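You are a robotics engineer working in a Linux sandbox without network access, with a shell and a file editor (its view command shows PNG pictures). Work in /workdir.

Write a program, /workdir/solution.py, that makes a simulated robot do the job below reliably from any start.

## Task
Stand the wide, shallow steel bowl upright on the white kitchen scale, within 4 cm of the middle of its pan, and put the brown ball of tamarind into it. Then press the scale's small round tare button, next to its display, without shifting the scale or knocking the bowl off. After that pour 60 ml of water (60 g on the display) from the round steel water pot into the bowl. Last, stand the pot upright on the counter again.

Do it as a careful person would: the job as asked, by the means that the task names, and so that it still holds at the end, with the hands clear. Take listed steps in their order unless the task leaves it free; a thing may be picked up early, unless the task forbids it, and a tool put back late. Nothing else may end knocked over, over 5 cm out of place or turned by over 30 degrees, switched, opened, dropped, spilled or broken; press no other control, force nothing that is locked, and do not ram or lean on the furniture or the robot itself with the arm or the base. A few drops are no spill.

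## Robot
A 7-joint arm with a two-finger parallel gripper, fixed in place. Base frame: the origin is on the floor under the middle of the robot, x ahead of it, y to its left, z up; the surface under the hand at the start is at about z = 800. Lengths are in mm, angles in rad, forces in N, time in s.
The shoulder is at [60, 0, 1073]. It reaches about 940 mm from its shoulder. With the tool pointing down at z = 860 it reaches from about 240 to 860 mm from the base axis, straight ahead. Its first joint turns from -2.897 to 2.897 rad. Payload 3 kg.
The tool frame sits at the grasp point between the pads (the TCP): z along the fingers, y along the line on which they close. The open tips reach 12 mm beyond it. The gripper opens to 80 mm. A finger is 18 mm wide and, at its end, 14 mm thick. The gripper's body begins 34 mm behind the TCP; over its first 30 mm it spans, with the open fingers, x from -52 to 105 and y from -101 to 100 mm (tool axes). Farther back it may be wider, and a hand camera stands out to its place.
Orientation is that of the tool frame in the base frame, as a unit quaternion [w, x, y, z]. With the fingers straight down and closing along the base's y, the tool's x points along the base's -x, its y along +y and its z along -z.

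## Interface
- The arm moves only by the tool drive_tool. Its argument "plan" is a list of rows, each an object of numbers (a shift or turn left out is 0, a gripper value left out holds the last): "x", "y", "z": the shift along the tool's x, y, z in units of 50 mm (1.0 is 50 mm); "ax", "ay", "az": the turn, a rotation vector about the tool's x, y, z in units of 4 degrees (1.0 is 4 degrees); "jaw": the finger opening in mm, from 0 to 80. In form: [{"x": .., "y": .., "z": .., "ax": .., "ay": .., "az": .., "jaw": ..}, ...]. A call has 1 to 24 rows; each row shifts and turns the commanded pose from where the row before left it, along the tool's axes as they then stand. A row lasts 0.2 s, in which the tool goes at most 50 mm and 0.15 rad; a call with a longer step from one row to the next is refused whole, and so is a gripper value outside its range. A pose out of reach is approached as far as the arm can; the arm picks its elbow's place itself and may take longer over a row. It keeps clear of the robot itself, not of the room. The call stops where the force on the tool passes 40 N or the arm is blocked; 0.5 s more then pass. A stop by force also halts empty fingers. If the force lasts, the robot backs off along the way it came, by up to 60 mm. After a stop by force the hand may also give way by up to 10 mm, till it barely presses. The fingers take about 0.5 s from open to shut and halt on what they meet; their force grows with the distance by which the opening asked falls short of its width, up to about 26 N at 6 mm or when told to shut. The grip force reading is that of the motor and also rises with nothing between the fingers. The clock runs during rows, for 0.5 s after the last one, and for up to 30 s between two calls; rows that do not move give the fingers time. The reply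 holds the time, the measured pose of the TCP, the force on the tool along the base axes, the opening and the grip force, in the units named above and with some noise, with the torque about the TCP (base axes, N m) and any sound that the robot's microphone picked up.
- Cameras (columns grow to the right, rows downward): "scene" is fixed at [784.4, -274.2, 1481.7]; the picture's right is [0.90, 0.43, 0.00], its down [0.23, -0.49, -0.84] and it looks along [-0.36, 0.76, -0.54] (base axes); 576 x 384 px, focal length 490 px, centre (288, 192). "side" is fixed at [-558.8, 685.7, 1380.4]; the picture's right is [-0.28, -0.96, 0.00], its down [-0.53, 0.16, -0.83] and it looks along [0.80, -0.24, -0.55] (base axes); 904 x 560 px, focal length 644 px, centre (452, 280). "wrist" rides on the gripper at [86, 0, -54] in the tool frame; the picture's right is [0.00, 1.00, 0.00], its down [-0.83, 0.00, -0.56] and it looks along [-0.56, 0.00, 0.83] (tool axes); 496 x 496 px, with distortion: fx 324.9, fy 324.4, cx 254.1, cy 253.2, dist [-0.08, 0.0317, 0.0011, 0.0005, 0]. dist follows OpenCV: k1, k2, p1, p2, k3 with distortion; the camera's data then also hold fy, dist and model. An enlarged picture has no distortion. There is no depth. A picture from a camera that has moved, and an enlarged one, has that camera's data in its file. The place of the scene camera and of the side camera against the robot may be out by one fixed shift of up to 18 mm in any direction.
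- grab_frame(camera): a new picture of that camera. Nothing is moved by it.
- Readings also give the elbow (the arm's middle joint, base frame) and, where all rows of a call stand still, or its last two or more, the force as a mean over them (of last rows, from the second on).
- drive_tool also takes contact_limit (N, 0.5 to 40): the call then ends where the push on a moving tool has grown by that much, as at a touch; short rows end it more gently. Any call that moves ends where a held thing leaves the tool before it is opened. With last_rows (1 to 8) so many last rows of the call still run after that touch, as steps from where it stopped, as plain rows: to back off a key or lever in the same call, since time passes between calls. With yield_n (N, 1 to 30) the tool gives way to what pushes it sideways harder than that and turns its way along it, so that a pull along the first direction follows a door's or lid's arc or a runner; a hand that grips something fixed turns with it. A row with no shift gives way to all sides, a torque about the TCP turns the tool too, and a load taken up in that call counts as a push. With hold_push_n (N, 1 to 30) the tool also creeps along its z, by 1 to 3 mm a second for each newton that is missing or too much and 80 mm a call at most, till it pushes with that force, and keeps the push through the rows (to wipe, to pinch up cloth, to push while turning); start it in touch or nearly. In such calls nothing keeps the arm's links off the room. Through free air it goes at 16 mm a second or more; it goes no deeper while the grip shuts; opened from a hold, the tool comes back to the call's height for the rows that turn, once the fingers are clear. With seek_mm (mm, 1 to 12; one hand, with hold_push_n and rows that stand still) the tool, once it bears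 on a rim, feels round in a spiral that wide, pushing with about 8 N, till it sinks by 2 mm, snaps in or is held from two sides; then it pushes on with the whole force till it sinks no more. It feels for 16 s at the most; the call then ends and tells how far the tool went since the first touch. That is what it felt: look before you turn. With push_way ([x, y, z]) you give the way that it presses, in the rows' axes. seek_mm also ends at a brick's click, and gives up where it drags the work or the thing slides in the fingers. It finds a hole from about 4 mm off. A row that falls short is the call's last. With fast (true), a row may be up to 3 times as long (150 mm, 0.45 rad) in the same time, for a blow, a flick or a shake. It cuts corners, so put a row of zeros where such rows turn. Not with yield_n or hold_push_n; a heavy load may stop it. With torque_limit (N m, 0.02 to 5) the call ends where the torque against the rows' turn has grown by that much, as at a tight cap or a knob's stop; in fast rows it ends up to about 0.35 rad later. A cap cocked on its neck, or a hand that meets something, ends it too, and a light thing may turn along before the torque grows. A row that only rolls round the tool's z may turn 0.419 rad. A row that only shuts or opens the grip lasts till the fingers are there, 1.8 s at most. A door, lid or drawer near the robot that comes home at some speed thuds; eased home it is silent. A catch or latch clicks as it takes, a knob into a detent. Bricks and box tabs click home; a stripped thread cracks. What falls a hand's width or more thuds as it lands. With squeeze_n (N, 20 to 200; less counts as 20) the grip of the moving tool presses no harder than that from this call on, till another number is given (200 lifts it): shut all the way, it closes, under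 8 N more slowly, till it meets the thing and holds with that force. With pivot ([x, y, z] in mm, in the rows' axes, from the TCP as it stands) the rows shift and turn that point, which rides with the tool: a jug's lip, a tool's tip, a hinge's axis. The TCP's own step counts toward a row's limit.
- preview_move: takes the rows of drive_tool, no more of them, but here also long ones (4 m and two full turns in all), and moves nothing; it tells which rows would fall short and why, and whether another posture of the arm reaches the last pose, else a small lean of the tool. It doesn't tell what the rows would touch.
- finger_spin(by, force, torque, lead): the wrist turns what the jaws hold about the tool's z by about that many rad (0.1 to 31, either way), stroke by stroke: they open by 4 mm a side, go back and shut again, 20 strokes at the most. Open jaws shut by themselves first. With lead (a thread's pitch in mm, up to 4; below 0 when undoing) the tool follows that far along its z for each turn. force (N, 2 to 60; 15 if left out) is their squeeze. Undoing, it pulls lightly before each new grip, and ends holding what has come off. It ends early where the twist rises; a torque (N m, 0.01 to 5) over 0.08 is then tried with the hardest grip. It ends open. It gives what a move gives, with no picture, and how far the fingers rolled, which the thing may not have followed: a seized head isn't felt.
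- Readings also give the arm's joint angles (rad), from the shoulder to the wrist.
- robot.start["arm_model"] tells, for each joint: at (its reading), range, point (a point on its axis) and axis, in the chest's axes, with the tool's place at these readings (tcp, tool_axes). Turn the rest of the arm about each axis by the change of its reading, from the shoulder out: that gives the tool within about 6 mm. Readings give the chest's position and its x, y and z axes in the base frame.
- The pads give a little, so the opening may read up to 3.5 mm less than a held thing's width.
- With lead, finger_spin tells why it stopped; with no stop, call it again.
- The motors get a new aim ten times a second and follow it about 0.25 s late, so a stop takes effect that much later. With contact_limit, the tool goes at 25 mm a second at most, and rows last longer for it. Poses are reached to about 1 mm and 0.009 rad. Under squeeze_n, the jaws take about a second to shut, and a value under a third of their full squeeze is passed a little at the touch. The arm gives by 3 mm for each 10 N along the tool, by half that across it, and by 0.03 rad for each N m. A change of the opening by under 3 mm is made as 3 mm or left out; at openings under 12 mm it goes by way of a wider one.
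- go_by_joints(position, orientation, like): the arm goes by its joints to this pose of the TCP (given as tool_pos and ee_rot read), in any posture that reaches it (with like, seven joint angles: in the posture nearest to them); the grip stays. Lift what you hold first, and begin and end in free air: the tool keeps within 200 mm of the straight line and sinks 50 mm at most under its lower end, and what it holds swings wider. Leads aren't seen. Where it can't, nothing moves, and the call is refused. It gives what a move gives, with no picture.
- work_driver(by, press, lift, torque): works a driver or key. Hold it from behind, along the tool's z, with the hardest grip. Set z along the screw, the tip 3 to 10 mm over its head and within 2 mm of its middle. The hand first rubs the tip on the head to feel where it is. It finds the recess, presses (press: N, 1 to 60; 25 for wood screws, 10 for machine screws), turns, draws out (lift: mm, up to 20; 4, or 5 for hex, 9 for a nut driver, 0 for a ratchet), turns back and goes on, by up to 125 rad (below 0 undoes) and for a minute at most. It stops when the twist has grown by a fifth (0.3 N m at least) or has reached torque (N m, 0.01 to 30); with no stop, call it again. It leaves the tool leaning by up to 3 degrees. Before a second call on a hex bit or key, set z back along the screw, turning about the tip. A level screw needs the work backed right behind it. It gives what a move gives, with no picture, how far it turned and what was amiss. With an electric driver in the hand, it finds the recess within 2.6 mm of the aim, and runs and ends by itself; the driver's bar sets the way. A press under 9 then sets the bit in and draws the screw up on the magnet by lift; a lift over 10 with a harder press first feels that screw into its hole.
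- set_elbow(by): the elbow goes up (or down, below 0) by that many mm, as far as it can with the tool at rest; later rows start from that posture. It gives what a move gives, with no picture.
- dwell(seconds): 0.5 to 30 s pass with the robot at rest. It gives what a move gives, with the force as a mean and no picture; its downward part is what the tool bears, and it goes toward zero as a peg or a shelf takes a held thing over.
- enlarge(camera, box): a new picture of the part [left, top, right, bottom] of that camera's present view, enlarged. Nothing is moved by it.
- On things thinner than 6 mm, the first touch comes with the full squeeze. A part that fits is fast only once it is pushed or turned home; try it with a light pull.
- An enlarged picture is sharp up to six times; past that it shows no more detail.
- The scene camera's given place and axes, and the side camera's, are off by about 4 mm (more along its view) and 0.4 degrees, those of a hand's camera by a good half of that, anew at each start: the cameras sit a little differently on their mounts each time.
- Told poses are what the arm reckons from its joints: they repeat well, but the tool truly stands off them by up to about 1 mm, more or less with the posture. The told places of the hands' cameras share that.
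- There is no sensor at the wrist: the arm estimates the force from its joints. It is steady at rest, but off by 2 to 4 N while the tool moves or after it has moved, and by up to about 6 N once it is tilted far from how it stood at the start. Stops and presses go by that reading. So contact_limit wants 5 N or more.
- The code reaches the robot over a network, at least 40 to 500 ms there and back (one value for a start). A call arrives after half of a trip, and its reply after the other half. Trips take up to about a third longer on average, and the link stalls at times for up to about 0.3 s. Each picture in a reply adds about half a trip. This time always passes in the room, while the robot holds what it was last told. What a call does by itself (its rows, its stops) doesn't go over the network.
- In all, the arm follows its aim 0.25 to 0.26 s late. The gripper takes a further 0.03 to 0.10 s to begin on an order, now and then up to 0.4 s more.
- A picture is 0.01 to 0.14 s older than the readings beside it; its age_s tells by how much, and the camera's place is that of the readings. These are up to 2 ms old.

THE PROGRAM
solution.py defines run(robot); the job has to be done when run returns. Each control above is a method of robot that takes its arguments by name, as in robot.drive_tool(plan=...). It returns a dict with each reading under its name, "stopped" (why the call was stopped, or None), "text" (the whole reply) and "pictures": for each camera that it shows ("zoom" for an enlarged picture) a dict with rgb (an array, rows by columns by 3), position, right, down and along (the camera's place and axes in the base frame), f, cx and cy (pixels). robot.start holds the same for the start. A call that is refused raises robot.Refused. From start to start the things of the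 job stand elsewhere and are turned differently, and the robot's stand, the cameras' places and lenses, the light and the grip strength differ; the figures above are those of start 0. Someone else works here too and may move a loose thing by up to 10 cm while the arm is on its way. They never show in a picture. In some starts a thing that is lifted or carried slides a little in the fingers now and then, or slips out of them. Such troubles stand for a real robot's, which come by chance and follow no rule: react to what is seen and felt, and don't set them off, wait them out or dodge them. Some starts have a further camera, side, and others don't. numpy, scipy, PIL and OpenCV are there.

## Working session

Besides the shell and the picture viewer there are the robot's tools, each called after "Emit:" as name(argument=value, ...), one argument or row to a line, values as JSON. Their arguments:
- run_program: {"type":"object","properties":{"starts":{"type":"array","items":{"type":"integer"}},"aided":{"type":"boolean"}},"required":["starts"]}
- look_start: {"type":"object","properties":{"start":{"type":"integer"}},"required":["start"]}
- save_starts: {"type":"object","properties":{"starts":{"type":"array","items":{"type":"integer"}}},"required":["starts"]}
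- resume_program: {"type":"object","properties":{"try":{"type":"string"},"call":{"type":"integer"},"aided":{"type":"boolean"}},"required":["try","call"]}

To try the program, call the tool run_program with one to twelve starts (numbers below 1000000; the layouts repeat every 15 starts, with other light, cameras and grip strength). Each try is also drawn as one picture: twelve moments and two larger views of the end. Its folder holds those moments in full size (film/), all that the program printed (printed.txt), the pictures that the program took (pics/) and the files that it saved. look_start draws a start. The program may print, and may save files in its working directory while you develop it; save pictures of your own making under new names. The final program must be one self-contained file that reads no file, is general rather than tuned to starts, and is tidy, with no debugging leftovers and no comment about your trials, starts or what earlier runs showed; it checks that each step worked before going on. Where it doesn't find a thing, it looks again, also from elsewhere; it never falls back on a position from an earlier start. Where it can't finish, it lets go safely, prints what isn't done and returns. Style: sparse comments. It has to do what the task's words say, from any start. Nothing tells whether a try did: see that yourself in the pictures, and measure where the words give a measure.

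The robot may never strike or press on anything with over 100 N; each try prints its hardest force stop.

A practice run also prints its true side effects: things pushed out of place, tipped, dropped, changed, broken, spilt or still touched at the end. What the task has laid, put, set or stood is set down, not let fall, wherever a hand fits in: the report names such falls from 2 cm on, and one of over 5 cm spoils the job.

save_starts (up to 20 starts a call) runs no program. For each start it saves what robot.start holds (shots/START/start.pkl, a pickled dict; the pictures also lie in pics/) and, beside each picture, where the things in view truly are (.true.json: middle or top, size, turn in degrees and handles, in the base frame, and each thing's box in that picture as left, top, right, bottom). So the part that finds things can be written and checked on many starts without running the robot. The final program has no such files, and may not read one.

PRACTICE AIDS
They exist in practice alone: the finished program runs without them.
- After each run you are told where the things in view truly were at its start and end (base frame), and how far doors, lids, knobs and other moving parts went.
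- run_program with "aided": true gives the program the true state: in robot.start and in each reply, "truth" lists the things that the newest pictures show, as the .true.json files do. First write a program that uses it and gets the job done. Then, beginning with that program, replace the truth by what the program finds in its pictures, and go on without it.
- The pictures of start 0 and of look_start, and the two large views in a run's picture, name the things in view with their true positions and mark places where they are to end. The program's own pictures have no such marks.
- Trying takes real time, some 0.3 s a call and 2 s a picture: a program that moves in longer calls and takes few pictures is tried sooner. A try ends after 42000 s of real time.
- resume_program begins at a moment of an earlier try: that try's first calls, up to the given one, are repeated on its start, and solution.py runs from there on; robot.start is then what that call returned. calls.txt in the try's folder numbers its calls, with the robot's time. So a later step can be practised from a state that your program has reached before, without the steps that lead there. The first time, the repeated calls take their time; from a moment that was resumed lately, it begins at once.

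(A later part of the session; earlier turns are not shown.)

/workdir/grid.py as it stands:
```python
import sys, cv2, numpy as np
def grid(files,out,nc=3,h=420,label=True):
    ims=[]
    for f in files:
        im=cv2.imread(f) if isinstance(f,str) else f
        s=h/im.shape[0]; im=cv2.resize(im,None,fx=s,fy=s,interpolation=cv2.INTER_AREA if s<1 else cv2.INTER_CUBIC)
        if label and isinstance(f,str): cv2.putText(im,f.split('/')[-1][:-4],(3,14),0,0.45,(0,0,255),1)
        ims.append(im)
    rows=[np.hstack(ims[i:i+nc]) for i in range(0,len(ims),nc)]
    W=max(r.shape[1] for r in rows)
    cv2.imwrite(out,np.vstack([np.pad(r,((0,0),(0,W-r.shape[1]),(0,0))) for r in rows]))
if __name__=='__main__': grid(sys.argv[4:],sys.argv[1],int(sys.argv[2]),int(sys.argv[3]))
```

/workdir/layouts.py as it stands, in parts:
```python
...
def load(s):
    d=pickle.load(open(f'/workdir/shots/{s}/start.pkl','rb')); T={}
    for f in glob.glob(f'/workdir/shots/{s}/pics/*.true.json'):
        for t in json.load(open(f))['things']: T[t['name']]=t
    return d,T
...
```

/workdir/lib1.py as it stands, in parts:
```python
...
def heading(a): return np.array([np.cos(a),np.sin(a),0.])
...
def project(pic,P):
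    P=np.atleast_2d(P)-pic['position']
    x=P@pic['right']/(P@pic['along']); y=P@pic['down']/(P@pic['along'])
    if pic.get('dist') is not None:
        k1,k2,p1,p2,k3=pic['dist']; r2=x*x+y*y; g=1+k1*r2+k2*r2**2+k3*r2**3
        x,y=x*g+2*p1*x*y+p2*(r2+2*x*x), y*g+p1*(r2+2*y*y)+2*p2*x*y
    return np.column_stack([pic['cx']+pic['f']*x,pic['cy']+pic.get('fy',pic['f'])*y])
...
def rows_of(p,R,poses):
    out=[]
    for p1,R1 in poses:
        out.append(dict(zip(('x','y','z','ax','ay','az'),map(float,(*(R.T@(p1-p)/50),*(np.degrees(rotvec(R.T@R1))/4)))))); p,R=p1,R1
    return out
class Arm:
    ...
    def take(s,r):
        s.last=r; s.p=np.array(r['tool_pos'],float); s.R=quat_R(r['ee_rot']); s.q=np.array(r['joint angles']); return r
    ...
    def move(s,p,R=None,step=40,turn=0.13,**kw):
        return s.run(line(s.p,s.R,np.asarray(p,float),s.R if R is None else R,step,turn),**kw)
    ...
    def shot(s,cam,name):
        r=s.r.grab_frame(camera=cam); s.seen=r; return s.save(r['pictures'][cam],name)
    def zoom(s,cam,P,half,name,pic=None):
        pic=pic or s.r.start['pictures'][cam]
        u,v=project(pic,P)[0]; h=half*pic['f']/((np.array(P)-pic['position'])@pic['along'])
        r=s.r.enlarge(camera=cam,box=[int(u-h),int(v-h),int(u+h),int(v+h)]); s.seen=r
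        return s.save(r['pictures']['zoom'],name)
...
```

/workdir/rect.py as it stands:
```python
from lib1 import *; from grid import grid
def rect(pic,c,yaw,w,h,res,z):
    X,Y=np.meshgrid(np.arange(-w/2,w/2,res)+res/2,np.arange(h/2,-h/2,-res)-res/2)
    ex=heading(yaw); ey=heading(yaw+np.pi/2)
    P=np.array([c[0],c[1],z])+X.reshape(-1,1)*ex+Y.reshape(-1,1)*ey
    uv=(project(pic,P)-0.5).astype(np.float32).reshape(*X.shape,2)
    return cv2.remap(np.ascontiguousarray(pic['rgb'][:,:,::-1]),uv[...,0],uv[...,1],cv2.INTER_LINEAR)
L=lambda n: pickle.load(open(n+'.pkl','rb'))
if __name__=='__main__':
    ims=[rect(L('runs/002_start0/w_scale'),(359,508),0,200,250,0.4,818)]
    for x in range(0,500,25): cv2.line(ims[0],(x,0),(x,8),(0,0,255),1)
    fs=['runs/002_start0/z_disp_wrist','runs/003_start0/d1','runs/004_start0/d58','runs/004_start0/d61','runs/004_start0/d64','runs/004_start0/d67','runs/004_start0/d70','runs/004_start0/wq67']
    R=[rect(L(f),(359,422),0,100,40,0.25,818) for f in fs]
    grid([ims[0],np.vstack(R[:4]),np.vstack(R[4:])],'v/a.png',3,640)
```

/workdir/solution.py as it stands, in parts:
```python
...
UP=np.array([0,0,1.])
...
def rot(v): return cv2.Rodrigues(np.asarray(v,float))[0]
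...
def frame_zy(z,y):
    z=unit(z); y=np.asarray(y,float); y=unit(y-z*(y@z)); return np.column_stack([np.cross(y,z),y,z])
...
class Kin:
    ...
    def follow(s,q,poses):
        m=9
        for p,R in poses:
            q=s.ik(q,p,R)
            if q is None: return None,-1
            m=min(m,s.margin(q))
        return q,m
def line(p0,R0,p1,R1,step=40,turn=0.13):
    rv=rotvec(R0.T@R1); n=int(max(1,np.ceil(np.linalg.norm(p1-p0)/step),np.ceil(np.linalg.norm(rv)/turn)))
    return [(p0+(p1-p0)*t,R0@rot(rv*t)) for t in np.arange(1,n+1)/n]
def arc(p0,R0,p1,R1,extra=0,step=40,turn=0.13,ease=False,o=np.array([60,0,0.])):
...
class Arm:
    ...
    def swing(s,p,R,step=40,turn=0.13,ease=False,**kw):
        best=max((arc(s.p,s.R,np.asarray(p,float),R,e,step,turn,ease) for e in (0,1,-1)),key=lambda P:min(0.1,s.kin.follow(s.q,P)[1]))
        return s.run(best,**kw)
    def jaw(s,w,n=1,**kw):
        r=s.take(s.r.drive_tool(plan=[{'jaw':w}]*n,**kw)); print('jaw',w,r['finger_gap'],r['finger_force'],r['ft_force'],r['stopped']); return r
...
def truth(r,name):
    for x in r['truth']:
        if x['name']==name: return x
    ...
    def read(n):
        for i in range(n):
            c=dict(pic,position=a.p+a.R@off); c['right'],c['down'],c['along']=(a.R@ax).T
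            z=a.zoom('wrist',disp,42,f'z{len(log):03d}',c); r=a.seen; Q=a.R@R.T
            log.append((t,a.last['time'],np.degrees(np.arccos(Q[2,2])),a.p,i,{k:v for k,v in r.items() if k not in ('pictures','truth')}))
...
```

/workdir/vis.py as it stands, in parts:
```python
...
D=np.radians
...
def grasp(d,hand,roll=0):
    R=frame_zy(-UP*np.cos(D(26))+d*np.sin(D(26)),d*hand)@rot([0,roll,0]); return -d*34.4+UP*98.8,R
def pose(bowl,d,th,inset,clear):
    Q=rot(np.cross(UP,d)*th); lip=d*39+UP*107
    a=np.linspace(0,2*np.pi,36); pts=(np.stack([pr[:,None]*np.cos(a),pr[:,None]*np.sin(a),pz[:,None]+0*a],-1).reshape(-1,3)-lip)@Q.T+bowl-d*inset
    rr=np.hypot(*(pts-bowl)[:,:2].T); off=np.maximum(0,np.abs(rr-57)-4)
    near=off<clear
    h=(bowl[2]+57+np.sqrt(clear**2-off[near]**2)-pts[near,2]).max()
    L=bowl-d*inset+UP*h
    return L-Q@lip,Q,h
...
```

View /workdir/v/a.png

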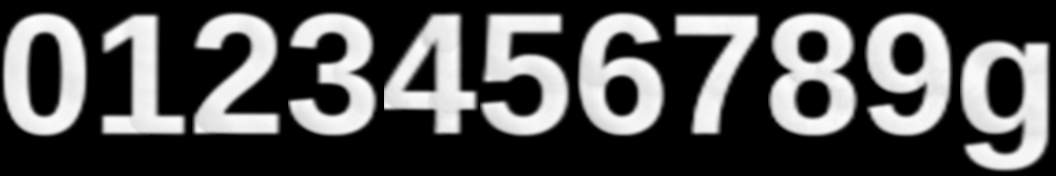

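```bash
cd /workdir; cat > mkfont.py <<'E'
import pickle, cv2, numpy as np
M=pickle.load(open('glyphs.pkl','rb'))
print('FONT = {')
for k in sorted(M):
    m=cv2.resize(M[k][12:174],(16,27),interpolation=cv2.INTER_AREA)>0.47
    rows=m[:21] if k!='g' else m
    h=''.join('%04x'%int(''.join('1' if b else '0' for b in r),2) for r in rows)
    print(f'    "{k}": "{h}",')
print('}')
E
python3 mkfont.py > font.txt; cat font.txt
cat > ocr_part.py <<'E'
def glyph(char, size):
    bits = np.unpackbits(np.frombuffer(bytes.fromhex(FONT[char].ljust(108, "0")), np.uint8))
    shape = cv2.resize(bits.reshape(27, 16).astype(np.float32), None, fx=2 * size, fy=2 * size)
    return cv2.GaussianBlur(shape, (0, 0), 0.8)


def read_display(pic, middle, yaw):
    """Grams on the display and how sure that is (0 to 1)."""
    res = 0.375
    grey = rectify(pic, middle, yaw, (100, 60), res).mean(2)
    grey = cv2.GaussianBlur(grey, (0, 0), 0.8)
    dark = cv2.morphologyEx(grey, cv2.MORPH_BLACKHAT, disc(8))
    ink = np.clip(dark / np.maximum(cv2.dilate(dark, disc(6)), 10), 0, 1).astype(np.float32)
    options = []
    for count, size in ((1, 1.0), (2, 1.0), (3, 0.94), (4, 0.77)):
        shapes = {c: glyph(c, size) for c in FONT}
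        gain = {c: 2 * cv2.matchTemplate(ink, t, cv2.TM_CCORR) - (t * t).sum() for c, t in shapes.items()}
        digits = np.stack([gain[c] for c in "0123456789"])
        digits = np.maximum.reduce([np.roll(digits, k, 2) for k in (-1, 0, 1)])
        offsets = [round((18.2 + 12 * k) * size / res) for k in range(count)][::-1]
        total = gain["g"] + sum(np.roll(digits.max(0), k, 1) for k in offsets)
        total[:, :offsets[0]] = -np.inf
        v, u = np.unravel_index(total.argmax(), total.shape)
        ranked = [np.argsort(digits[:, v, u - k])[::-1] for k in offsets]
        text = "".join(str(r[0]) for r in ranked)
        h, w = shapes["g"].shape
        fits = [cv2.matchTemplate(ink[v:v + h, max(0, u - k - 1):u - k + w + 1], shapes[c],
                                  cv2.TM_CCOEFF_NORMED).max() for c, k in zip(text + "g", offsets + [0])]
        edge = u - offsets[0]
        before = ink[v + 4:v + h * 3 // 4, max(0, edge - 12):max(1, edge - 3)].mean(1)
        options.append((total[v, u] / size, text, min(fits), before))
    _, text, fit, before = max(options, key=lambda o: o[0])
    return int(text), float(fit), before.mean(), before.max()
E
cat > ocrtest.py <<'E'
from lib1 import *
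import time
exec(open('font.txt').read())
def disc(r): return cv2.getStructuringElement(cv2.MORPH_ELLIPSE,(2*r+1,2*r+1))
from rect import rect,L
def rectify(pic,m,yaw,size,res): return rect(pic,m,yaw,*size,res,m[2]).astype(np.float32)
exec(open('ocr_part.py').read())
vals=[0]*47+[3,3,5,12,11,12,19,21,21,23,25,26,29,31,28,27,28,28,29,31,30,31,31,30,30,30,30,30,30,32,36,36,36,39,39,40,44,45,45,49,50,51,55,57,56,58,58,60,61,61,62,63,63,64,64,65,65,65,65,67,67,67,67,67]
if __name__=='__main__':
  t=time.time(); F=[]
  for i,v in enumerate(vals):
    r=read_display(L(f'runs/006_start0/z{i:03d}'),(359,422,818),0); F.append(r[1:])
    if r[0]!=v: print(i,v,r)
  print(np.min(F,0),np.max(F,0),(time.time()-t)/len(vals))
  for f in ['002_start0/z_disp_wrist','002_start0/z_disp_scene','002_start0/w_scale','003_start0/d1','003_start0/d3','003_start0/b3','003_start0/t3','004_start0/d61','004_start0/d70','004_start0/wq67','004_start0/q67','004_start0/q61','004_start0/sc0','006_start0/send','006_start0/s68']:
    print(f,np.round(read_display(L('runs/'+f),(359,422,818),0),2))
E
python3 ocrtest.py
```

```text
FONT = {
    "0": "03801ff03ff03ef87c7c783c783c783c783c783c783c783c783c783c783c783c3c783ff81ff00fe00100",
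    "1": "000007c01fc03fc07bc073c003c003c003c003c003c003c003c003c003c003c003c07ffc7ffe7ffe0000",
    "2": "07c01ff03ff87efc783c783c003c007c007800f801f007e00fc01f803e003c007c007ffcfffcfffc0000",
    "3": "07c01ff03ff87efc783c783c003c007c00f807f007e007f8007c003c103ef83c783c7ffc3ff81ff00000",
    "4": "007001f801f803f807f807f80e781e781c783c7878787078f078fffefffefffe00f80078007800780000",
    "5": "3ff87ffc7ffc7c007800780078007be07ff87ff87cfc703c003e003e003ef83c787c7ffc3ff81ff00100",
    "6": "03c00ff01ff83efc3c3c7800780078007ff07ff87ffc783c783c783c783c783c3c3c3ffc1ff80ff00000",
    "7": "00007ffc7ffc7ffc003c0078007800f001e001e003c003c0078007800f800f000f000f000f001f000000",
    "8": "07c01ff03ff87c7c783c783c783c787c3ff81ff01ff07c7c783c783cf83ef83e783c7c7c3ff81ff00180",
    "9": "07801fe03ff87ef8787c783cf83c783c783c787c7ffc3ffc1fbc003c003c103c78787ff83ff01fe00300",
    "g": "000000000000000000001f9e3fde7ffe783e783ef83ef81ef01ef01ef83e783e783e7efe3ffe1f9e001e003e783c7efc3ff81ff00000",
}
[0.89966804 0.00802519 0.01611684] [0.94604874 0.02579813 0.13064712] 0.026788406543903524
002_start0/z_disp_wrist [0.   0.96 0.02 0.04]
002_start0/z_disp_scene [0.   0.93 0.13 0.26]
002_start0/w_scale [0.   0.93 0.01 0.04]
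003_start0/d1 [130.     0.93   0.13   0.23]
003_start0/d3 [0.   0.45 0.25 0.93]
003_start0/b3 [150.     0.91   0.49   0.7 ]
003_start0/t3 [130.     0.91   0.4    0.53]
004_start0/d61 [24.    0.93  0.17  0.32]
004_start0/d70 [78.    0.94  0.14  0.29]
004_start0/wq67 [5.5e+01 8.9e-01 3.0e-02 1.0e-01]
004_start0/q67 [54.    0.89  0.11  0.22]
004_start0/q61 [27.    0.9   0.08  0.11]
004_start0/sc0 [0.   0.73 0.15 0.36]
006_start0/send [77.    0.84  0.1   0.18]
006_start0/s68 [46.    0.9   0.08  0.23]
```

```bash
cd /workdir; sed -i 's/np.cos(D(26))+d\*np.sin(D(26))/np.cos(D(22))+d*np.sin(D(22))/; s/-d\*34.4+UP\*98.8/-d*33+UP*98.8/' vis.py
cat > pourlib.py <<'E'
def disc(r): return cv2.getStructuringElement(cv2.MORPH_ELLIPSE,(2*r+1,2*r+1))
def rectify(pic,c,yaw,size,res):
    w,h=size
    X,Y=np.meshgrid(np.arange(-w/2,w/2,res)+res/2,np.arange(h/2,-h/2,-res)-res/2)
    P=np.array(c)+X.reshape(-1,1)*heading(yaw)+Y.reshape(-1,1)*heading(yaw+np.pi/2)
    uv=(project(pic,P)-0.5).astype(np.float32).reshape(*X.shape,2)
    return cv2.remap(np.ascontiguousarray(pic['rgb']),uv[...,0],uv[...,1],cv2.INTER_LINEAR).astype(np.float32)
E
mk() { cat lib1.py > solution.py; sed -n '2,/^def seen/p' vis.py | sed '$d' >> solution.py; cat font.txt pourlib.py ocr_part.py >> solution.py; }; mk; cp solution.py pourbase.py
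cat > exp_pour.py <<'E'
def run(robot):
    a=Arm(robot); bowl=np.array([365,525,818.]); disp=np.array([359,422,818.])
    side=a.shot('side','s0')
    d=heading(D(120)); g,R=grasp(d,1)
    def tool(t):
        o,Q,h=pose(bowl,d,D(t),INSET,CLEAR); return o+Q@g+SHIFT,Q@R
    a.move(*tool(0)); a.run([tool(t) for t in range(3,49,3)]+[tool(t) for t in (50,51.5,52.5,53.3,54,54.5,55)])
    t=55; k=0
    for ts,n in SEQ:
        if ts:
            ts=np.array(ts,float); a.take(robot.drive_tool(plan=rows_of(*tool(t),[tool(x) for x in ts]))); t=ts[-1]
        for i in range(n):
            z=a.zoom('side',bowl+[0,-30,50],105,f's{k:02d}',side); k+=1
            print(t,a.last['time'],np.round(read_display(z,disp,0)[:2],2))
    a.zoom('side',bowl,300,'send',side)
E
cat pourbase.py > solution.py; cat >> solution.py <<'E'
INSET,CLEAR,SHIFT=20,7,np.zeros(3)
SEQ=[([56.5,58,59.5,61,62,63],10),([0]*0,0),(np.arange(63.25,66.01,.25).tolist(),3),([66]*24,1),(np.arange(65.75,60,-.25).tolist(),1),([60]*10,1),(np.arange(59,40,-1).tolist(),1),(np.arange(39,0,-2).tolist(),1),([1]*10,1)]
E
cat exp_pour.py >> solution.py
```

```text
(no output)
```

Emit:
resume_program(
  try="004_start0",
  call=66,
)

```text
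start 0: the program ran to its end; ended at 139 s after 31 calls; force stops 0; side effects: grinder lota is still touched; katori was dropped, not set down; picture: runs/007_start0/film.png
truly, at the start (base frame, mm): steel small bowl middle [104.0, 604.0, 829.0], turned -64.0 degrees; kitchen scale pan top [359.0, 526.0, 818.0], turned 0.0 degrees; tamarind pulp middle [175.0, 711.0, 812.0], turned 143.0 degrees; kitchen scale tare button middle [414.0, 422.0, 819.0], slid to -0.0 (shut 0.0, open 2.0); steel water pot middle [628.0, 279.0, 854.0], turned 161.0 degrees; granite counter top [382.0, 523.0, 800.0], turned -45.0 degrees; kitchen scale middle [359.0, 508.0, 809.0], turned 0.0 degrees
truly, at the end (base frame, mm): steel small bowl middle [365.0, 525.0, 847.0], turned -57.0 degrees; tamarind pulp middle [352.0, 535.0, 834.0], turned -162.0 degrees; kitchen scale tare button middle [414.0, 422.0, 819.0], slid to -0.0 (shut 0.0, open 2.0); steel water pot middle [393.0, 472.0, 936.0], turned -160.0 degrees; granite counter top [382.0, 523.0, 800.0], turned -45.0 degrees; kitchen scale middle [359.0, 508.0, 809.0], turned 0.0 degrees; garlic middle [556.0, 462.0, 816.0], turned -45.0 degrees; sink side top drawer middle [220.0, 510.0, 614.0], slid to 0.0 (shut 0.0, open 368.0)
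truly, parts that move: kitchen scale tare button slides from 0 (shut) to 2 (open) mm: -0 at the start, -0 to -0 on the way, -0 at the end; sink side top drawer slides from 0 (shut) to 368 (open) mm: 0 at the start, 0 to 0 on the way, 0 at the end
 at [411.  445.3 980.9] err [ 0.  -0.   0.1] 0.005 gap 2.9 25.9 F [-1.3, 1.1, -4.3] [-0.46, -0.32, -0.15] None t 96.5 [ 1.64  0.2  -0.84  2.17  0.7   0.85 -0.18] []
 at [399.1 466.  982.5] err [ 0.1 -0.1 -0. ] 0.009 gap 2.9 26.3 F [1.0, 1.7, -4.0] [0.33, 0.01, 0.29] None t 101.8 [ 1.92  0.56 -0.96  1.84 -0.06  1.24  0.48] []
63.0 103.6 [34.    0.92]
63.0 103.6 [34.    0.91]
63.0 103.6 [38.    0.92]
63.0 103.6 [39.    0.91]
63.0 103.6 [35.    0.91]
63.0 103.6 [33.    0.91]
63.0 103.6 [33.    0.92]
63.0 103.6 [34.    0.91]
63.0 103.6 [35.    0.91]
63.0 103.6 [36.    0.91]
66.0 110.3 [56.    0.91]
66.0 110.3 [58.    0.92]
66.0 110.3 [60.    0.92]
66.0 116.8 [70.    0.92]
60.25 122.5 [83.    0.91]
60.0 125.5 [83.   0.9]
41.0 130.4 [83.   0.9]
1.0 135.4 [83.    0.93]
1.0 138.5 [83.    0.93]
```

```bash
cd /workdir/runs/007*; python3 ../../grid.py ../../v/a.png 4 290 s00.png s01.png s02.png s03.png s04.png s06.png s09.png s10.png s13.png s14.png s17.png send.png
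```

```text
(no output)
```

View /workdir/v/a.png

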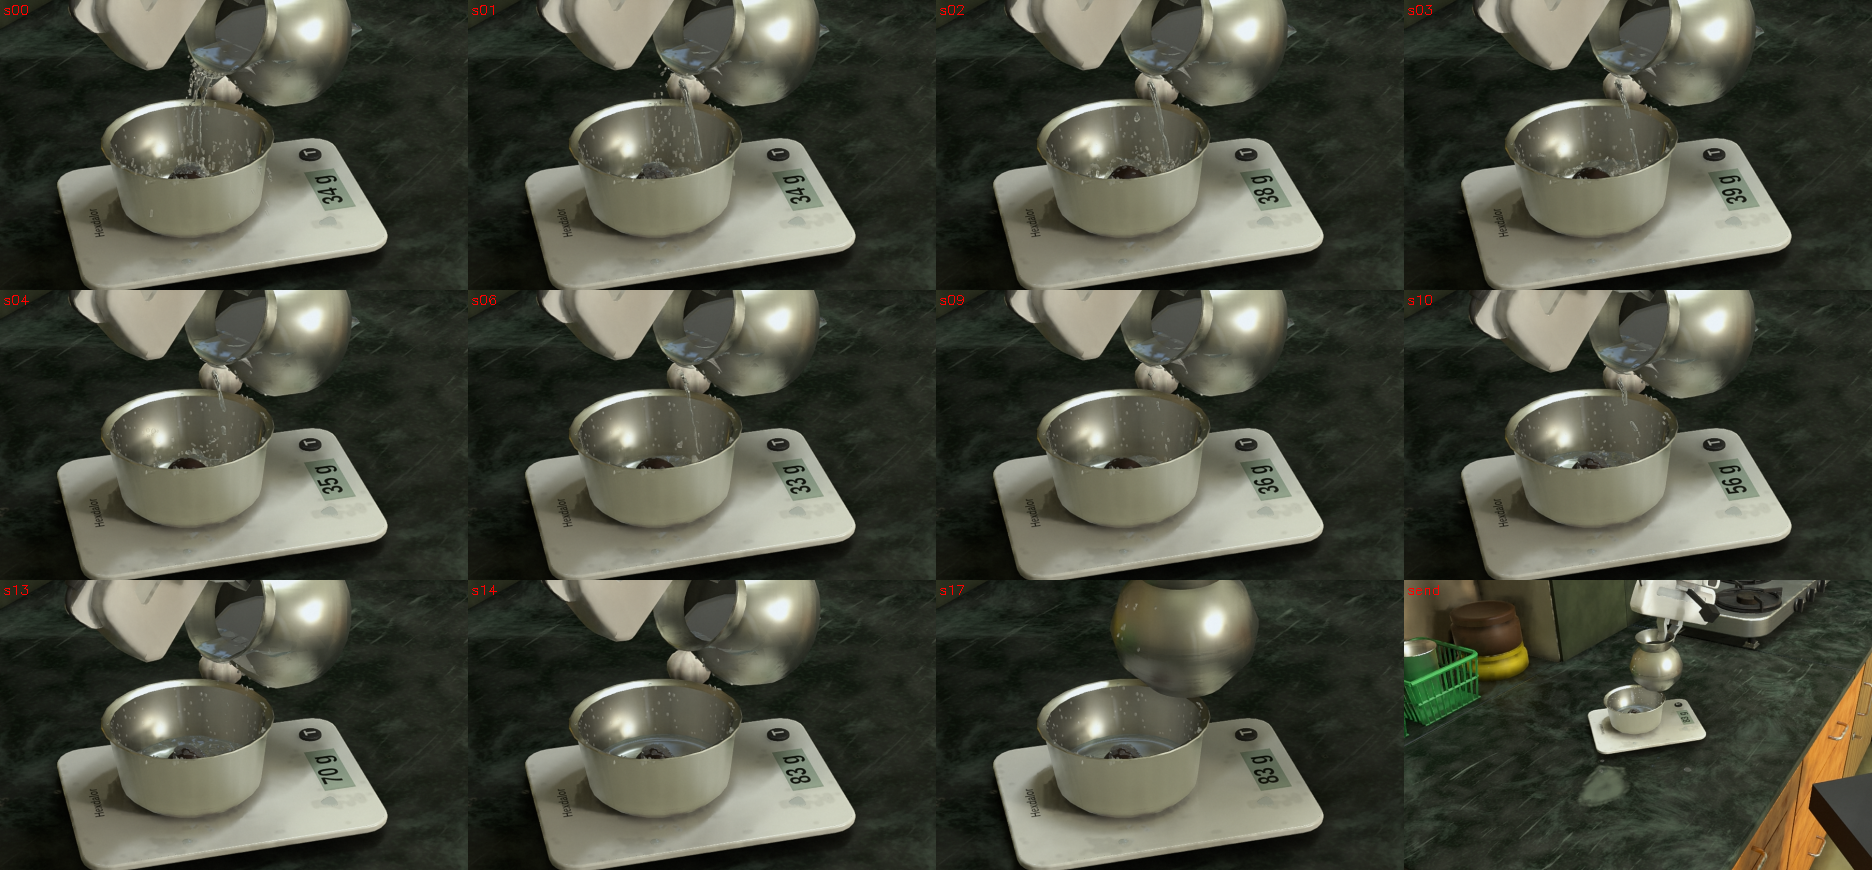

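```bash
cd /workdir
cat > exp_pour2.py <<'E'
def run(robot):
    a=Arm(robot); bowl=np.array([365,525,818.]); disp=np.array([359,422,818.])
    side=a.shot('side','s0')
    d=heading(D(120)); g,R=grasp(d,1)
    def tool(t):
        o,Q,h=pose(bowl,d,D(t),INSET,CLEAR); return o+Q@g+SHIFT,Q@R
    a.move(*tool(0)); a.run([tool(t) for t in range(3,43,3)]+[tool(t) for t in (44,46,47.5,48.5,49.3,49.8,50)])
    t=50; k=0
    for top,hold in SEQ:
        low=top-6
        ts=list(np.linspace(t,top,6)[1:])+[top]*hold+list(np.linspace(top,low,5)[1:])
        a.take(robot.drive_tool(plan=rows_of(*tool(t),[tool(x) for x in ts]))); t=low; out=[]
        for w in WAITS:
            if w: robot.dwell(seconds=w)
            z=a.zoom('side',bowl+[0,-30,50],115,f's{k:02d}',side); k+=1
            out.append(read_display(z,disp,0)[0])
        print(top,hold,out)
    a.zoom('side',bowl,300,'send',side)
E
cat pourbase.py > solution.py; cat >> solution.py <<'E'
INSET,CLEAR,SHIFT=15,7,np.zeros(3)
WAITS=(0,0,0.5,1,2.5)
SEQ=[(t,5) for t in (54,56,58,60,62,63,64,64,64,65,65.5,66)]
E
cat exp_pour2.py >> solution.py
```

```text
(no output)
```

Emit:
resume_program(
  try="004_start0",
  call=66,
)

```text
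start 0: the program ran to its end; ended at 239 s after 112 calls; force stops 0; side effects: grinder lota tipped; spilled 8 ml or g; grinder lota is still touched; katori was dropped, not set down; something was spilt; picture: runs/008_start0/film.png
truly, at the start (base frame, mm): steel small bowl middle [104.0, 604.0, 829.0], turned -64.0 degrees; kitchen scale pan top [359.0, 526.0, 818.0], turned 0.0 degrees; tamarind pulp middle [175.0, 711.0, 812.0], turned 143.0 degrees; kitchen scale tare button middle [414.0, 422.0, 819.0], slid to -0.0 (shut 0.0, open 2.0); steel water pot middle [628.0, 279.0, 854.0], turned 161.0 degrees; granite counter top [382.0, 523.0, 800.0], turned -45.0 degrees; kitchen scale middle [359.0, 508.0, 809.0], turned 0.0 degrees
truly, at the end (base frame, mm): steel small bowl middle [365.0, 525.0, 847.0], turned -57.0 degrees; tamarind pulp middle [350.0, 535.0, 834.0], turned -161.0 degrees; kitchen scale tare button middle [414.0, 422.0, 819.0], slid to -0.0 (shut 0.0, open 2.0); steel water pot middle [404.0, 454.0, 932.0], turned -155.0 degrees; granite counter top [382.0, 523.0, 800.0], turned -45.0 degrees; kitchen scale middle [359.0, 508.0, 809.0], turned 0.0 degrees; garlic middle [556.0, 462.0, 816.0], turned -45.0 degrees; sink side top drawer middle [220.0, 510.0, 614.0], slid to 0.0 (shut 0.0, open 368.0)
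truly, parts that move: kitchen scale tare button slides from 0 (shut) to 2 (open) mm: -0 at the start, -0 to -0 on the way, -0 at the end; sink side top drawer slides from 0 (shut) to 368 (open) mm: 0 at the start, 0 to 0 on the way, 0 at the end
 at [409.7 449.6 980.3] err [ 1.2 -0.1 -0.5] 0.01 gap 2.9 25.9 F [-1.1, 1.0, -4.5] [-0.45, -0.3, -0.13] None t 96.5 [ 1.64  0.21 -0.83  2.16  0.71  0.87 -0.18] []
 at [398.8 466.1 987.2] err [ 0.  -0.4 -0.1] 0.009 gap 2.9 26.3 F [0.9, 0.4, -4.8] [0.29, 0.07, 0.16] None t 101.4 [ 1.93  0.5  -0.97  1.88 -0.03  1.18  0.47] []
54 5 [0, 0, 0, 0, 0]
56 5 [0, 0, 0, 0, 0]
58 5 [7, 6, 5, 3, 0]
60 5 [23, 21, 22, 20, 20]
62 5 [30, 29, 29, 29, 29]
63 5 [31, 31, 31, 31, 36]
64 5 [47, 47, 47, 47, 47]
64 5 [52, 52, 52, 52, 52]
64 5 [56, 56, 56, 56, 56]
65 5 [61, 61, 61, 61, 61]
65.5 5 [65, 65, 65, 65, 65]
66 5 [70, 70, 70, 70, 70]
```

```bash
cd /workdir/runs/008*; python3 ../../grid.py ../../v/a.png 4 290 s10.png s15.png s20.png s24.png s30.png s40.png s59.png send.png
```

```text
(no output)
```

View /workdir/v/a.png

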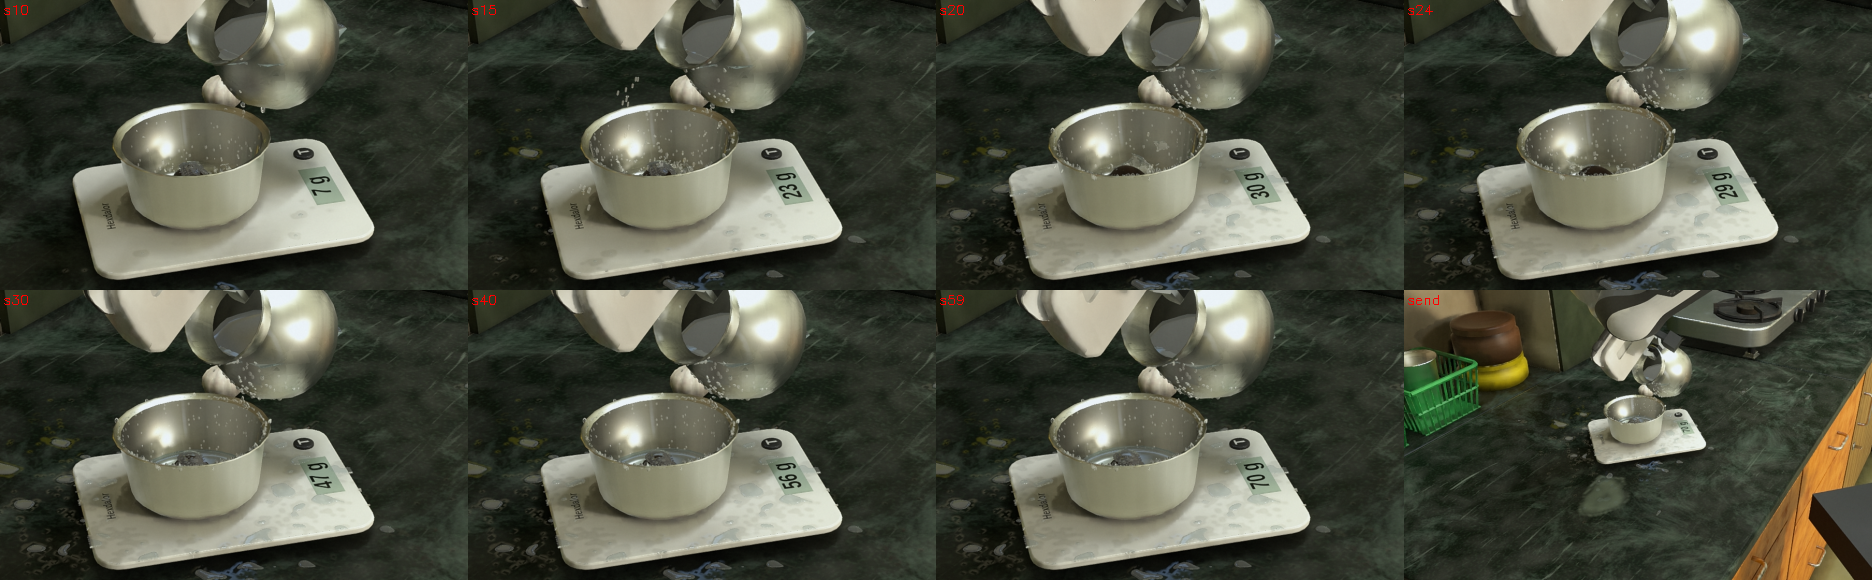

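```bash
cd /workdir
cat pourbase.py > solution.py; cat >> solution.py <<'E'
def run(robot):
    a=Arm(robot); S=robot.start
    pot=np.array(truth(S,'steel water pot')['centre'])*[1,1,0]+UP*800
    sc=truth(S,'kitchen scale'); yaw=D(sc['yaw']); pan=np.r_[sc['centre'][:2],818]+heading(yaw+np.pi/2)*18; disp=pan-heading(yaw+np.pi/2)*104
    rad=np.arctan2(pot[1],pot[0]-60); opts=[]
    for da in range(-180,180,30):
        for hand in (1,-1):
            g,R=grasp(heading(rad+D(da)),hand); g=g+pot
            P=arc(a.p,a.R,g-R[:,2]*110,R); P+=line(*P[-1],g,R)
            q,m=a.kin.follow(a.q,P); opts.append((min(m,0.4)-abs(da)/600,da,hand))
    _,da,hand=max(opts); g,R=grasp(heading(rad+D(da)),hand); print(max(opts))
    a.run(arc(a.p,a.R,pot+g-R[:,2]*110,R),jaw=30); w=a.shot('wrist','w0')
    pot2=np.array(truth(a.seen,'steel water pot')['centre'])*[1,1,0]+UP*800; print('moved',pot2-pot); pot=pot2
    a.zoom('wrist',pot+UP*80,70,'zp',w)
    a.move(pot+g,R,step=25); a.jaw(0); a.move(pot+g+UP*70,R,step=15); a.shot('wrist','w1'); print(truth(a.seen,'steel water pot'))
    Z=rot(UP*(np.arctan2(pan[1],pan[0]-60)-rad)); g=Z@g; R=Z@R
    a.swing(pan+g+UP*50,R,step=25,ease=True); a.move(pan+g+UP*6,R,step=15); a.shot('wrist','w2'); print(truth(a.seen,'steel water pot'))
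    a.move(pan+g-UP*6,R,step=3,contact_limit=6); a.jaw(25); a.move(a.p-R[:,2]*50)
    R=frame_zy(-UP,heading(np.arctan2(pan[1],pan[0]-60)+np.pi/2))
    a.swing(disp+UP*230,R); w=a.shot('wrist','w3')
    print('WEIGHT',read_display(a.zoom('wrist',disp,45,'zd',w),disp,yaw)[:2])
E
```

```text
(no output)
```

Emit:
run_program(
  starts=[0,1,2,3,4,5,6,7,8,15,16,30],
  aided=true,
)

```text
start 0: the program ran to its end; ended at 26 s after 16 calls; force stops 0; side effects: none; picture: runs/009_start0/film.png
truly, at the start (base frame, mm): steel small bowl middle [104.0, 604.0, 829.0], turned -64.0 degrees; kitchen scale pan top [359.0, 526.0, 818.0], turned 0.0 degrees; tamarind pulp middle [175.0, 711.0, 812.0], turned 143.0 degrees; kitchen scale tare button middle [414.0, 422.0, 819.0], slid to -0.0 (shut 0.0, open 2.0); steel water pot middle [628.0, 279.0, 854.0], turned 161.0 degrees; granite counter top [382.0, 523.0, 800.0], turned -45.0 degrees; kitchen scale middle [359.0, 508.0, 809.0], turned 0.0 degrees
truly, at the end (base frame, mm): steel small bowl middle [104.0, 604.0, 829.0], turned -64.0 degrees; kitchen scale pan top [359.0, 526.0, 818.0], turned 0.0 degrees; tamarind pulp middle [175.0, 711.0, 812.0], turned 143.0 degrees; kitchen scale tare button middle [414.0, 422.0, 819.0], slid to -0.0 (shut 0.0, open 2.0); steel water pot middle [356.0, 524.0, 872.0], turned -165.0 degrees; granite counter top [382.0, 523.0, 800.0], turned -45.0 degrees; kitchen scale middle [359.0, 508.0, 809.0], turned 0.0 degrees; garlic middle [556.0, 462.0, 816.0], turned -45.0 degrees
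truly, parts that move: kitchen scale tare button slides from 0 (shut) to 2 (open) mm: -0 at the start, -0 to -0 on the way, -0 at the end; stove side top drawer slides from 0 (shut) to 368 (open) mm: 0 at the start, 0 to 0 on the way, 0 at the end; big burner knob turns from 0 (shut) to 180 (open) degrees: 0 at the start, 0 to 0 on the way, 0 at the end; sink side top drawer slides from 0 (shut) to 368 (open) mm: 0 at the start, 0 to 0 on the way, 0 at the end
(0.4, 0, 1)
 at [ 561.1  247.  1000.9] err [-0.3  0.7  0.1] 0.004 gap 29.9 0.0 F [0.2, 1.4, -1.7] [-0.3, -0.12, 0.1] None t 4.4 [ 0.8  -0.   -0.35  2.41  0.    0.35  1.57] []
moved [0. 0. 0.]
 at [598.1 264.1 899.3] err [-0.3 -0.4  0.5] 0.005 gap 29.9 0.1 F [-0.7, 1.1, -1.9] [-0.11, -0.1, 0.11] None t 7.6 [ 0.74  0.33 -0.25  2.29  0.32  0.16  1.33] []
jaw 0 5.8 25.2 [0.0, 1.5, 0.3] None
 at [599.4 264.9 967.3] err [ 1.   0.4 -1.5] 0.01 gap 5.5 26.1 F [-0.5, 0.9, -5.5] [-0.1, -0.02, 0.14] None t 10.4 [ 0.82  0.18 -0.35  2.28  0.18  0.33  1.44] []
{'name': 'steel water pot', 'centre': [626.0, 279.0, 920.0], 'size': [105.0, 106.0, 107.0], 'yaw': 161.0, 'tilt': 2, 'foot_top_z': [863.0, 977.0]}
 at [342.9 497.6 967.7] err [0.2 0.3 0.9] 0.003 gap 5.5 25.4 F [0.3, 1.2, -6.2] [-0.42, -0.21, 0.06] None t 16.0 [ 1.12  0.1  -0.07  2.38  0.02  0.28  1.55] []
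 at [342.9 496.6 922.9] err [ 0.2 -0.7  0.1] 0.003 gap 5.5 25.9 F [-0.3, 0.2, -6.7] [-0.24, 0.06, -0.03] None t 17.3 [ 1.11  0.2  -0.05  2.4   0.05  0.16  1.53] []
{'name': 'steel water pot', 'centre': [357.0, 524.0, 876.0], 'size': [105.0, 106.0, 107.0], 'yaw': -165.0, 'tilt': 2, 'foot_top_z': [820.0, 932.0]}
 at [342.5 496.8 919.1] err [-0.2 -0.5  8.3] 0.005 gap 5.5 26.7 F [-3.1, 0.3, -1.2] [-0.4, -0.31, -0.09] stopped in row 4: the force on the tool changed by as much as was asked; the commanded pose now lies on the row's line, as far along as the tool got t 19.1 [ 1.11  0.2  -0.05  2.4   0.05  0.14  1.53] []
jaw 25 24.6 0.0 [-1.1, 1.9, 0.9] None
 at [332.8 480.5 965. ] err [-0.5 -0.2 -0.7] 0.0 gap 24.6 0.1 F [-0.4, 0.1, -0.4] [-0.13, -0.11, 0.19] None t 21.3 [ 1.11  0.05 -0.06  2.45  0.02  0.25  1.55] []
 at [ 359.   421.9 1047.9] err [ 0.  -0.1 -0.1] 0.008 gap 24.6 0.0 F [-0.3, 2.7, -1.1] [-0.19, 0.01, 0.16] None t 25.2 [ 1.   -0.07 -0.04  2.21 -0.01  0.99 -0.1 ] []
WEIGHT (458, 0.9336339235305786)

start 1: the program ran to its end; ended at 23 s after 17 calls; force stops 0; side effects: none; picture: runs/009_start1/film.png
truly, at the start (base frame, mm): steel small bowl middle [120.0, 522.0, 829.0], turned -107.0 degrees; kitchen scale pan top [354.0, 448.0, 818.0], turned -68.0 degrees; tamarind pulp middle [295.0, 806.0, 812.0], turned -11.0 degrees; kitchen scale tare button middle [279.0, 358.0, 819.0], slid to -0.0 (shut 0.0, open 2.0); steel water pot middle [538.0, 96.0, 854.0], turned -56.0 degrees; granite counter top [382.0, 523.0, 800.0], turned -45.0 degrees; kitchen scale middle [338.0, 441.0, 809.0], turned -68.0 degrees
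truly, at the end (base frame, mm): steel small bowl middle [120.0, 522.0, 829.0], turned -107.0 degrees; kitchen scale pan top [354.0, 448.0, 818.0], turned -68.0 degrees; tamarind pulp middle [295.0, 806.0, 812.0], turned -11.0 degrees; kitchen scale tare button middle [279.0, 358.0, 819.0], slid to -0.0 (shut 0.0, open 2.0); steel water pot middle [356.0, 444.0, 872.0], turned -12.0 degrees; granite counter top [382.0, 523.0, 800.0], turned -45.0 degrees; kitchen scale middle [338.0, 441.0, 809.0], turned -68.0 degrees; garlic middle [607.0, 412.0, 816.0], turned -45.0 degrees; sink side top drawer middle [220.0, 510.0, 614.0], slid to 0.0 (shut 0.0, open 368.0)
truly, parts that move: kitchen scale tare button slides from 0 (shut) to 2 (open) mm: -0 at the start, -0 to -0 on the way, -0 at the end; big burner knob turns from 0 (shut) to 180 (open) degrees: 0 at the start, 0 to 0 on the way, 0 at the end; stove side top drawer slides from 0 (shut) to 368 (open) mm: 0 at the start, 0 to 0 on the way, 0 at the end; sink side top drawer slides from 0 (shut) to 368 (open) mm: 0 at the start, 0 to 0 on the way, 0 at the end
(0.30000000000000004, 60, 1)
 at [ 513.6   25.1 1000.3] err [-0.7 -0.6 -0.5] 0.006 gap 29.8 0.1 F [-2.5, 0.6, -0.9] [-0.05, -0.39, -0.07] None t 4.0 [ 0.96 -0.4  -1.01  2.57  0.05  0.68  0.26] []
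moved [0. 0. 0.]
 at [528.3  63.7 899.3] err [ 0.8 -1.   0.5] 0.007 gap 29.8 0.0 F [-0.6, 0.9, -0.7] [-0.15, -0.34, 0.0] None t 6.0 [ 1.87 -0.21 -1.81  2.58  0.4   0.39  0.01] []
jaw 0 4.8 42.4 [-2.1, -0.3, 1.1] None
 at [527.3  64.6 968.3] err [-0.2 -0.1 -0.5] 0.012 gap 4.8 41.9 F [-2.3, -1.5, -3.3] [0.1, -0.38, 0.19] None t 8.6 [ 1.15 -0.26 -1.1   2.56  0.22  0.57  0.2 ] []
{'name': 'steel water pot', 'centre': [537.0, 93.0, 921.0], 'size': [105.0, 106.0, 107.0], 'yaw': -57.0, 'tilt': 2, 'foot_top_z': [865.0, 978.0]}
 at [369.6 418.  967.1] err [ 0.1 -0.2  0.3] 0.005 gap 4.8 41.9 F [-0.8, -1.6, -6.1] [-0.01, -0.19, 0.01] None t 15.4 [ 1.7   0.03 -0.83  2.38  0.61  0.69 -0.06] []
 at [369.5 419.  922.6] err [ 0.   0.8 -0.2] 0.003 gap 4.8 41.9 F [-0.2, -2.0, -5.1] [0.26, -0.1, 0.36] None t 16.6 [ 1.74  0.18 -0.86  2.37  0.85  0.67 -0.25] []
{'name': 'steel water pot', 'centre': [355.0, 446.0, 876.0], 'size': [105.0, 106.0, 107.0], 'yaw': -11.0, 'tilt': 2, 'foot_top_z': [820.0, 932.0]}
 at [369.8 417.5 918.3] err [ 0.3 -0.7  7.5] 0.009 gap 4.8 42.3 F [-1.6, -1.2, -4.3] [0.09, -0.31, 0.07] stopped in row 4: the force on the tool changed by as much as was asked; the commanded pose now lies on the row's line, as far along as the tool got t 18.2 [ 1.72  0.19 -0.84  2.37  0.88  0.67 -0.28] []
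jaw 25 24.7 0.1 [-1.0, -1.0, -1.8] None
 at [377.3 401.2 963.8] err [-0.9  0.4 -1. ] 0.003 gap 24.7 0.1 F [-2.6, -0.4, -1.6] [-0.05, -0.21, 0.07] None t 20.2 [ 1.74  0.01 -0.9   2.4   0.62  0.68 -0.1 ] []
 at [ 258.4  409.8 1048.5] err [0.1 1.  0.5] 0.006 gap 24.7 0.1 F [0.4, -0.3, 0.2] [0.06, 0.02, 0.26] None t 22.4 [ 1.74 -0.3  -0.6   2.4  -0.21  1.    0.29] []
WEIGHT (445, 0.9534897208213806)

start 2: the program ran to its end; ended at 23 s after 16 calls; force stops 0; side effects: none; picture: runs/009_start2/film.png
truly, at the start (base frame, mm): steel small bowl middle [140.0, 637.0, 829.0], turned 25.0 degrees; kitchen scale pan top [314.0, 526.0, 818.0], turned -45.0 degrees; tamarind pulp middle [302.0, 717.0, 812.0], turned 140.0 degrees; kitchen scale tare button middle [279.0, 414.0, 819.0], slid to -0.0 (shut 0.0, open 2.0); steel water pot middle [487.0, 390.0, 854.0], turned -9.0 degrees; granite counter top [382.0, 594.0, 800.0], turned -45.0 degrees; kitchen scale middle [301.0, 513.0, 809.0], turned -45.0 degrees; garlic middle [563.0, 492.0, 816.0], turned -45.0 degrees
truly, at the end (base frame, mm): steel small bowl middle [140.0, 637.0, 829.0], turned 25.0 degrees; kitchen scale pan top [314.0, 526.0, 818.0], turned -45.0 degrees; tamarind pulp middle [302.0, 717.0, 812.0], turned 140.0 degrees; kitchen scale tare button middle [279.0, 414.0, 819.0], slid to -0.0 (shut 0.0, open 2.0); steel water pot middle [316.0, 523.0, 872.0], turned 10.0 degrees; kitchen scale middle [301.0, 513.0, 809.0], turned -45.0 degrees; garlic middle [563.0, 492.0, 816.0], turned -45.0 degrees
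truly, parts that move: kitchen scale tare button slides from 0 (shut) to 2 (open) mm: -0 at the start, -0 to -0 on the way, -0 at the end; sink side top drawer slides from 0 (shut) to 368 (open) mm: 0 at the start, 0 to 0 on the way, 0 at the end
(0.4, 0, 1)
 at [ 431.2  339.9 1000.9] err [-1.  -0.1  0.1] 0.004 gap 30.4 0.0 F [0.5, 0.6, 2.3] [-0.16, -0.03, -0.01] None t 2.9 [ 0.72 -0.16  0.02  2.59  0.01  0.32  1.56] []
moved [0. 0. 0.]
 at [463.9 366.9 898.9] err [ 1.3 -0.8  0.1] 0.002 gap 30.4 0.1 F [0.1, 0.9, 2.6] [-0.26, -0.21, 0.14] None t 5.4 [ 0.71  0.2   0.02  2.49 -0.01  0.07  1.57] []
jaw 0 5.9 32.4 [2.0, 2.0, 2.8] None
 at [463.3 367.9 967.5] err [ 0.7  0.2 -1.3] 0.011 gap 5.7 31.8 F [-0.1, -0.3, -3.0] [-0.14, -0.03, -0.25] None t 8.4 [0.72 0.03 0.02 2.47 0.   0.27 1.57] []
{'name': 'steel water pot', 'centre': [487.0, 389.0, 921.0], 'size': [105.0, 106.0, 107.0], 'yaw': -14.0, 'tilt': 3, 'foot_top_z': [865.0, 978.0]}
 at [299.7 495.5 967.3] err [ 0.3 -0.5  0.5] 0.004 gap 5.7 32.5 F [2.3, 0.7, -2.9] [-0.2, 0.07, -0.02] None t 12.4 [ 0.89  0.04  0.22  2.46 -0.02  0.25  1.58] []
 at [298.4 495.5 922.4] err [-1.  -0.5 -0.4] 0.003 gap 5.5 32.3 F [1.0, -0.2, -1.0] [-0.34, -0.01, -0.11] None t 13.7 [ 0.91  0.15  0.19  2.47 -0.12  0.14  1.66] []
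{'name': 'steel water pot', 'centre': [314.0, 524.0, 876.0], 'size': [105.0, 106.0, 107.0], 'yaw': 11.0, 'tilt': 2, 'foot_top_z': [820.0, 931.0]}
 at [300.4 496.3 919.3] err [1.  0.3 8.5] 0.009 gap 5.5 32.5 F [1.1, 0.6, -1.3] [-0.35, -0.2, 0.03] stopped in row 4: the force on the tool changed by as much as was asked; the commanded pose now lies on the row's line, as far along as the tool got t 15.5 [ 0.92  0.16  0.17  2.47 -0.14  0.12  1.68] []
jaw 25 24.4 0.1 [1.3, 0.3, 0.9] None
 at [291.4 478.9 964.6] err [-0.2 -0.7 -1.4] 0.003 gap 24.4 0.0 F [2.6, 0.8, 1.7] [-0.26, 0.31, -0.05] None t 17.8 [ 0.9   0.    0.22  2.52 -0.02  0.23  1.59] []
 at [ 241.3  451.6 1048.7] err [ 1.1 -0.6  0.7] 0.007 gap 24.4 0.0 F [0.5, 1.6, -1.1] [-0.19, 0.0, -0.2] None t 21.8 [ 0.96 -0.16  0.22  2.31  0.04  0.98  0.03] []
WEIGHT (380, 0.9366322159767151)

start 3: the program ran to its end; ended at 23 s after 16 calls; force stops 0; side effects: none; picture: runs/009_start3/film.png
truly, at the start (base frame, mm): steel small bowl middle [261.0, 334.0, 829.0], turned -52.0 degrees; kitchen scale pan top [422.0, 230.0, 818.0], turned -46.0 degrees; tamarind pulp middle [428.0, 693.0, 812.0], turned 114.0 degrees; kitchen scale tare button middle [386.0, 118.0, 819.0], slid to -0.0 (shut 0.0, open 2.0); steel water pot middle [714.0, 121.0, 854.0], turned -37.0 degrees; granite counter top [523.0, 311.0, 800.0], turned -45.0 degrees; kitchen scale middle [409.0, 217.0, 809.0], turned -46.0 degrees
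truly, at the end (base frame, mm): steel small bowl middle [261.0, 334.0, 829.0], turned -52.0 degrees; kitchen scale pan top [422.0, 230.0, 818.0], turned -46.0 degrees; tamarind pulp middle [428.0, 693.0, 812.0], turned 114.0 degrees; kitchen scale tare button middle [386.0, 118.0, 819.0], slid to -0.0 (shut 0.0, open 2.0); steel water pot middle [422.0, 229.0, 872.0], turned -18.0 degrees; granite counter top [523.0, 311.0, 800.0], turned -45.0 degrees; kitchen scale middle [409.0, 217.0, 809.0], turned -46.0 degrees; garlic middle [699.0, 249.0, 816.0], turned -45.0 degrees
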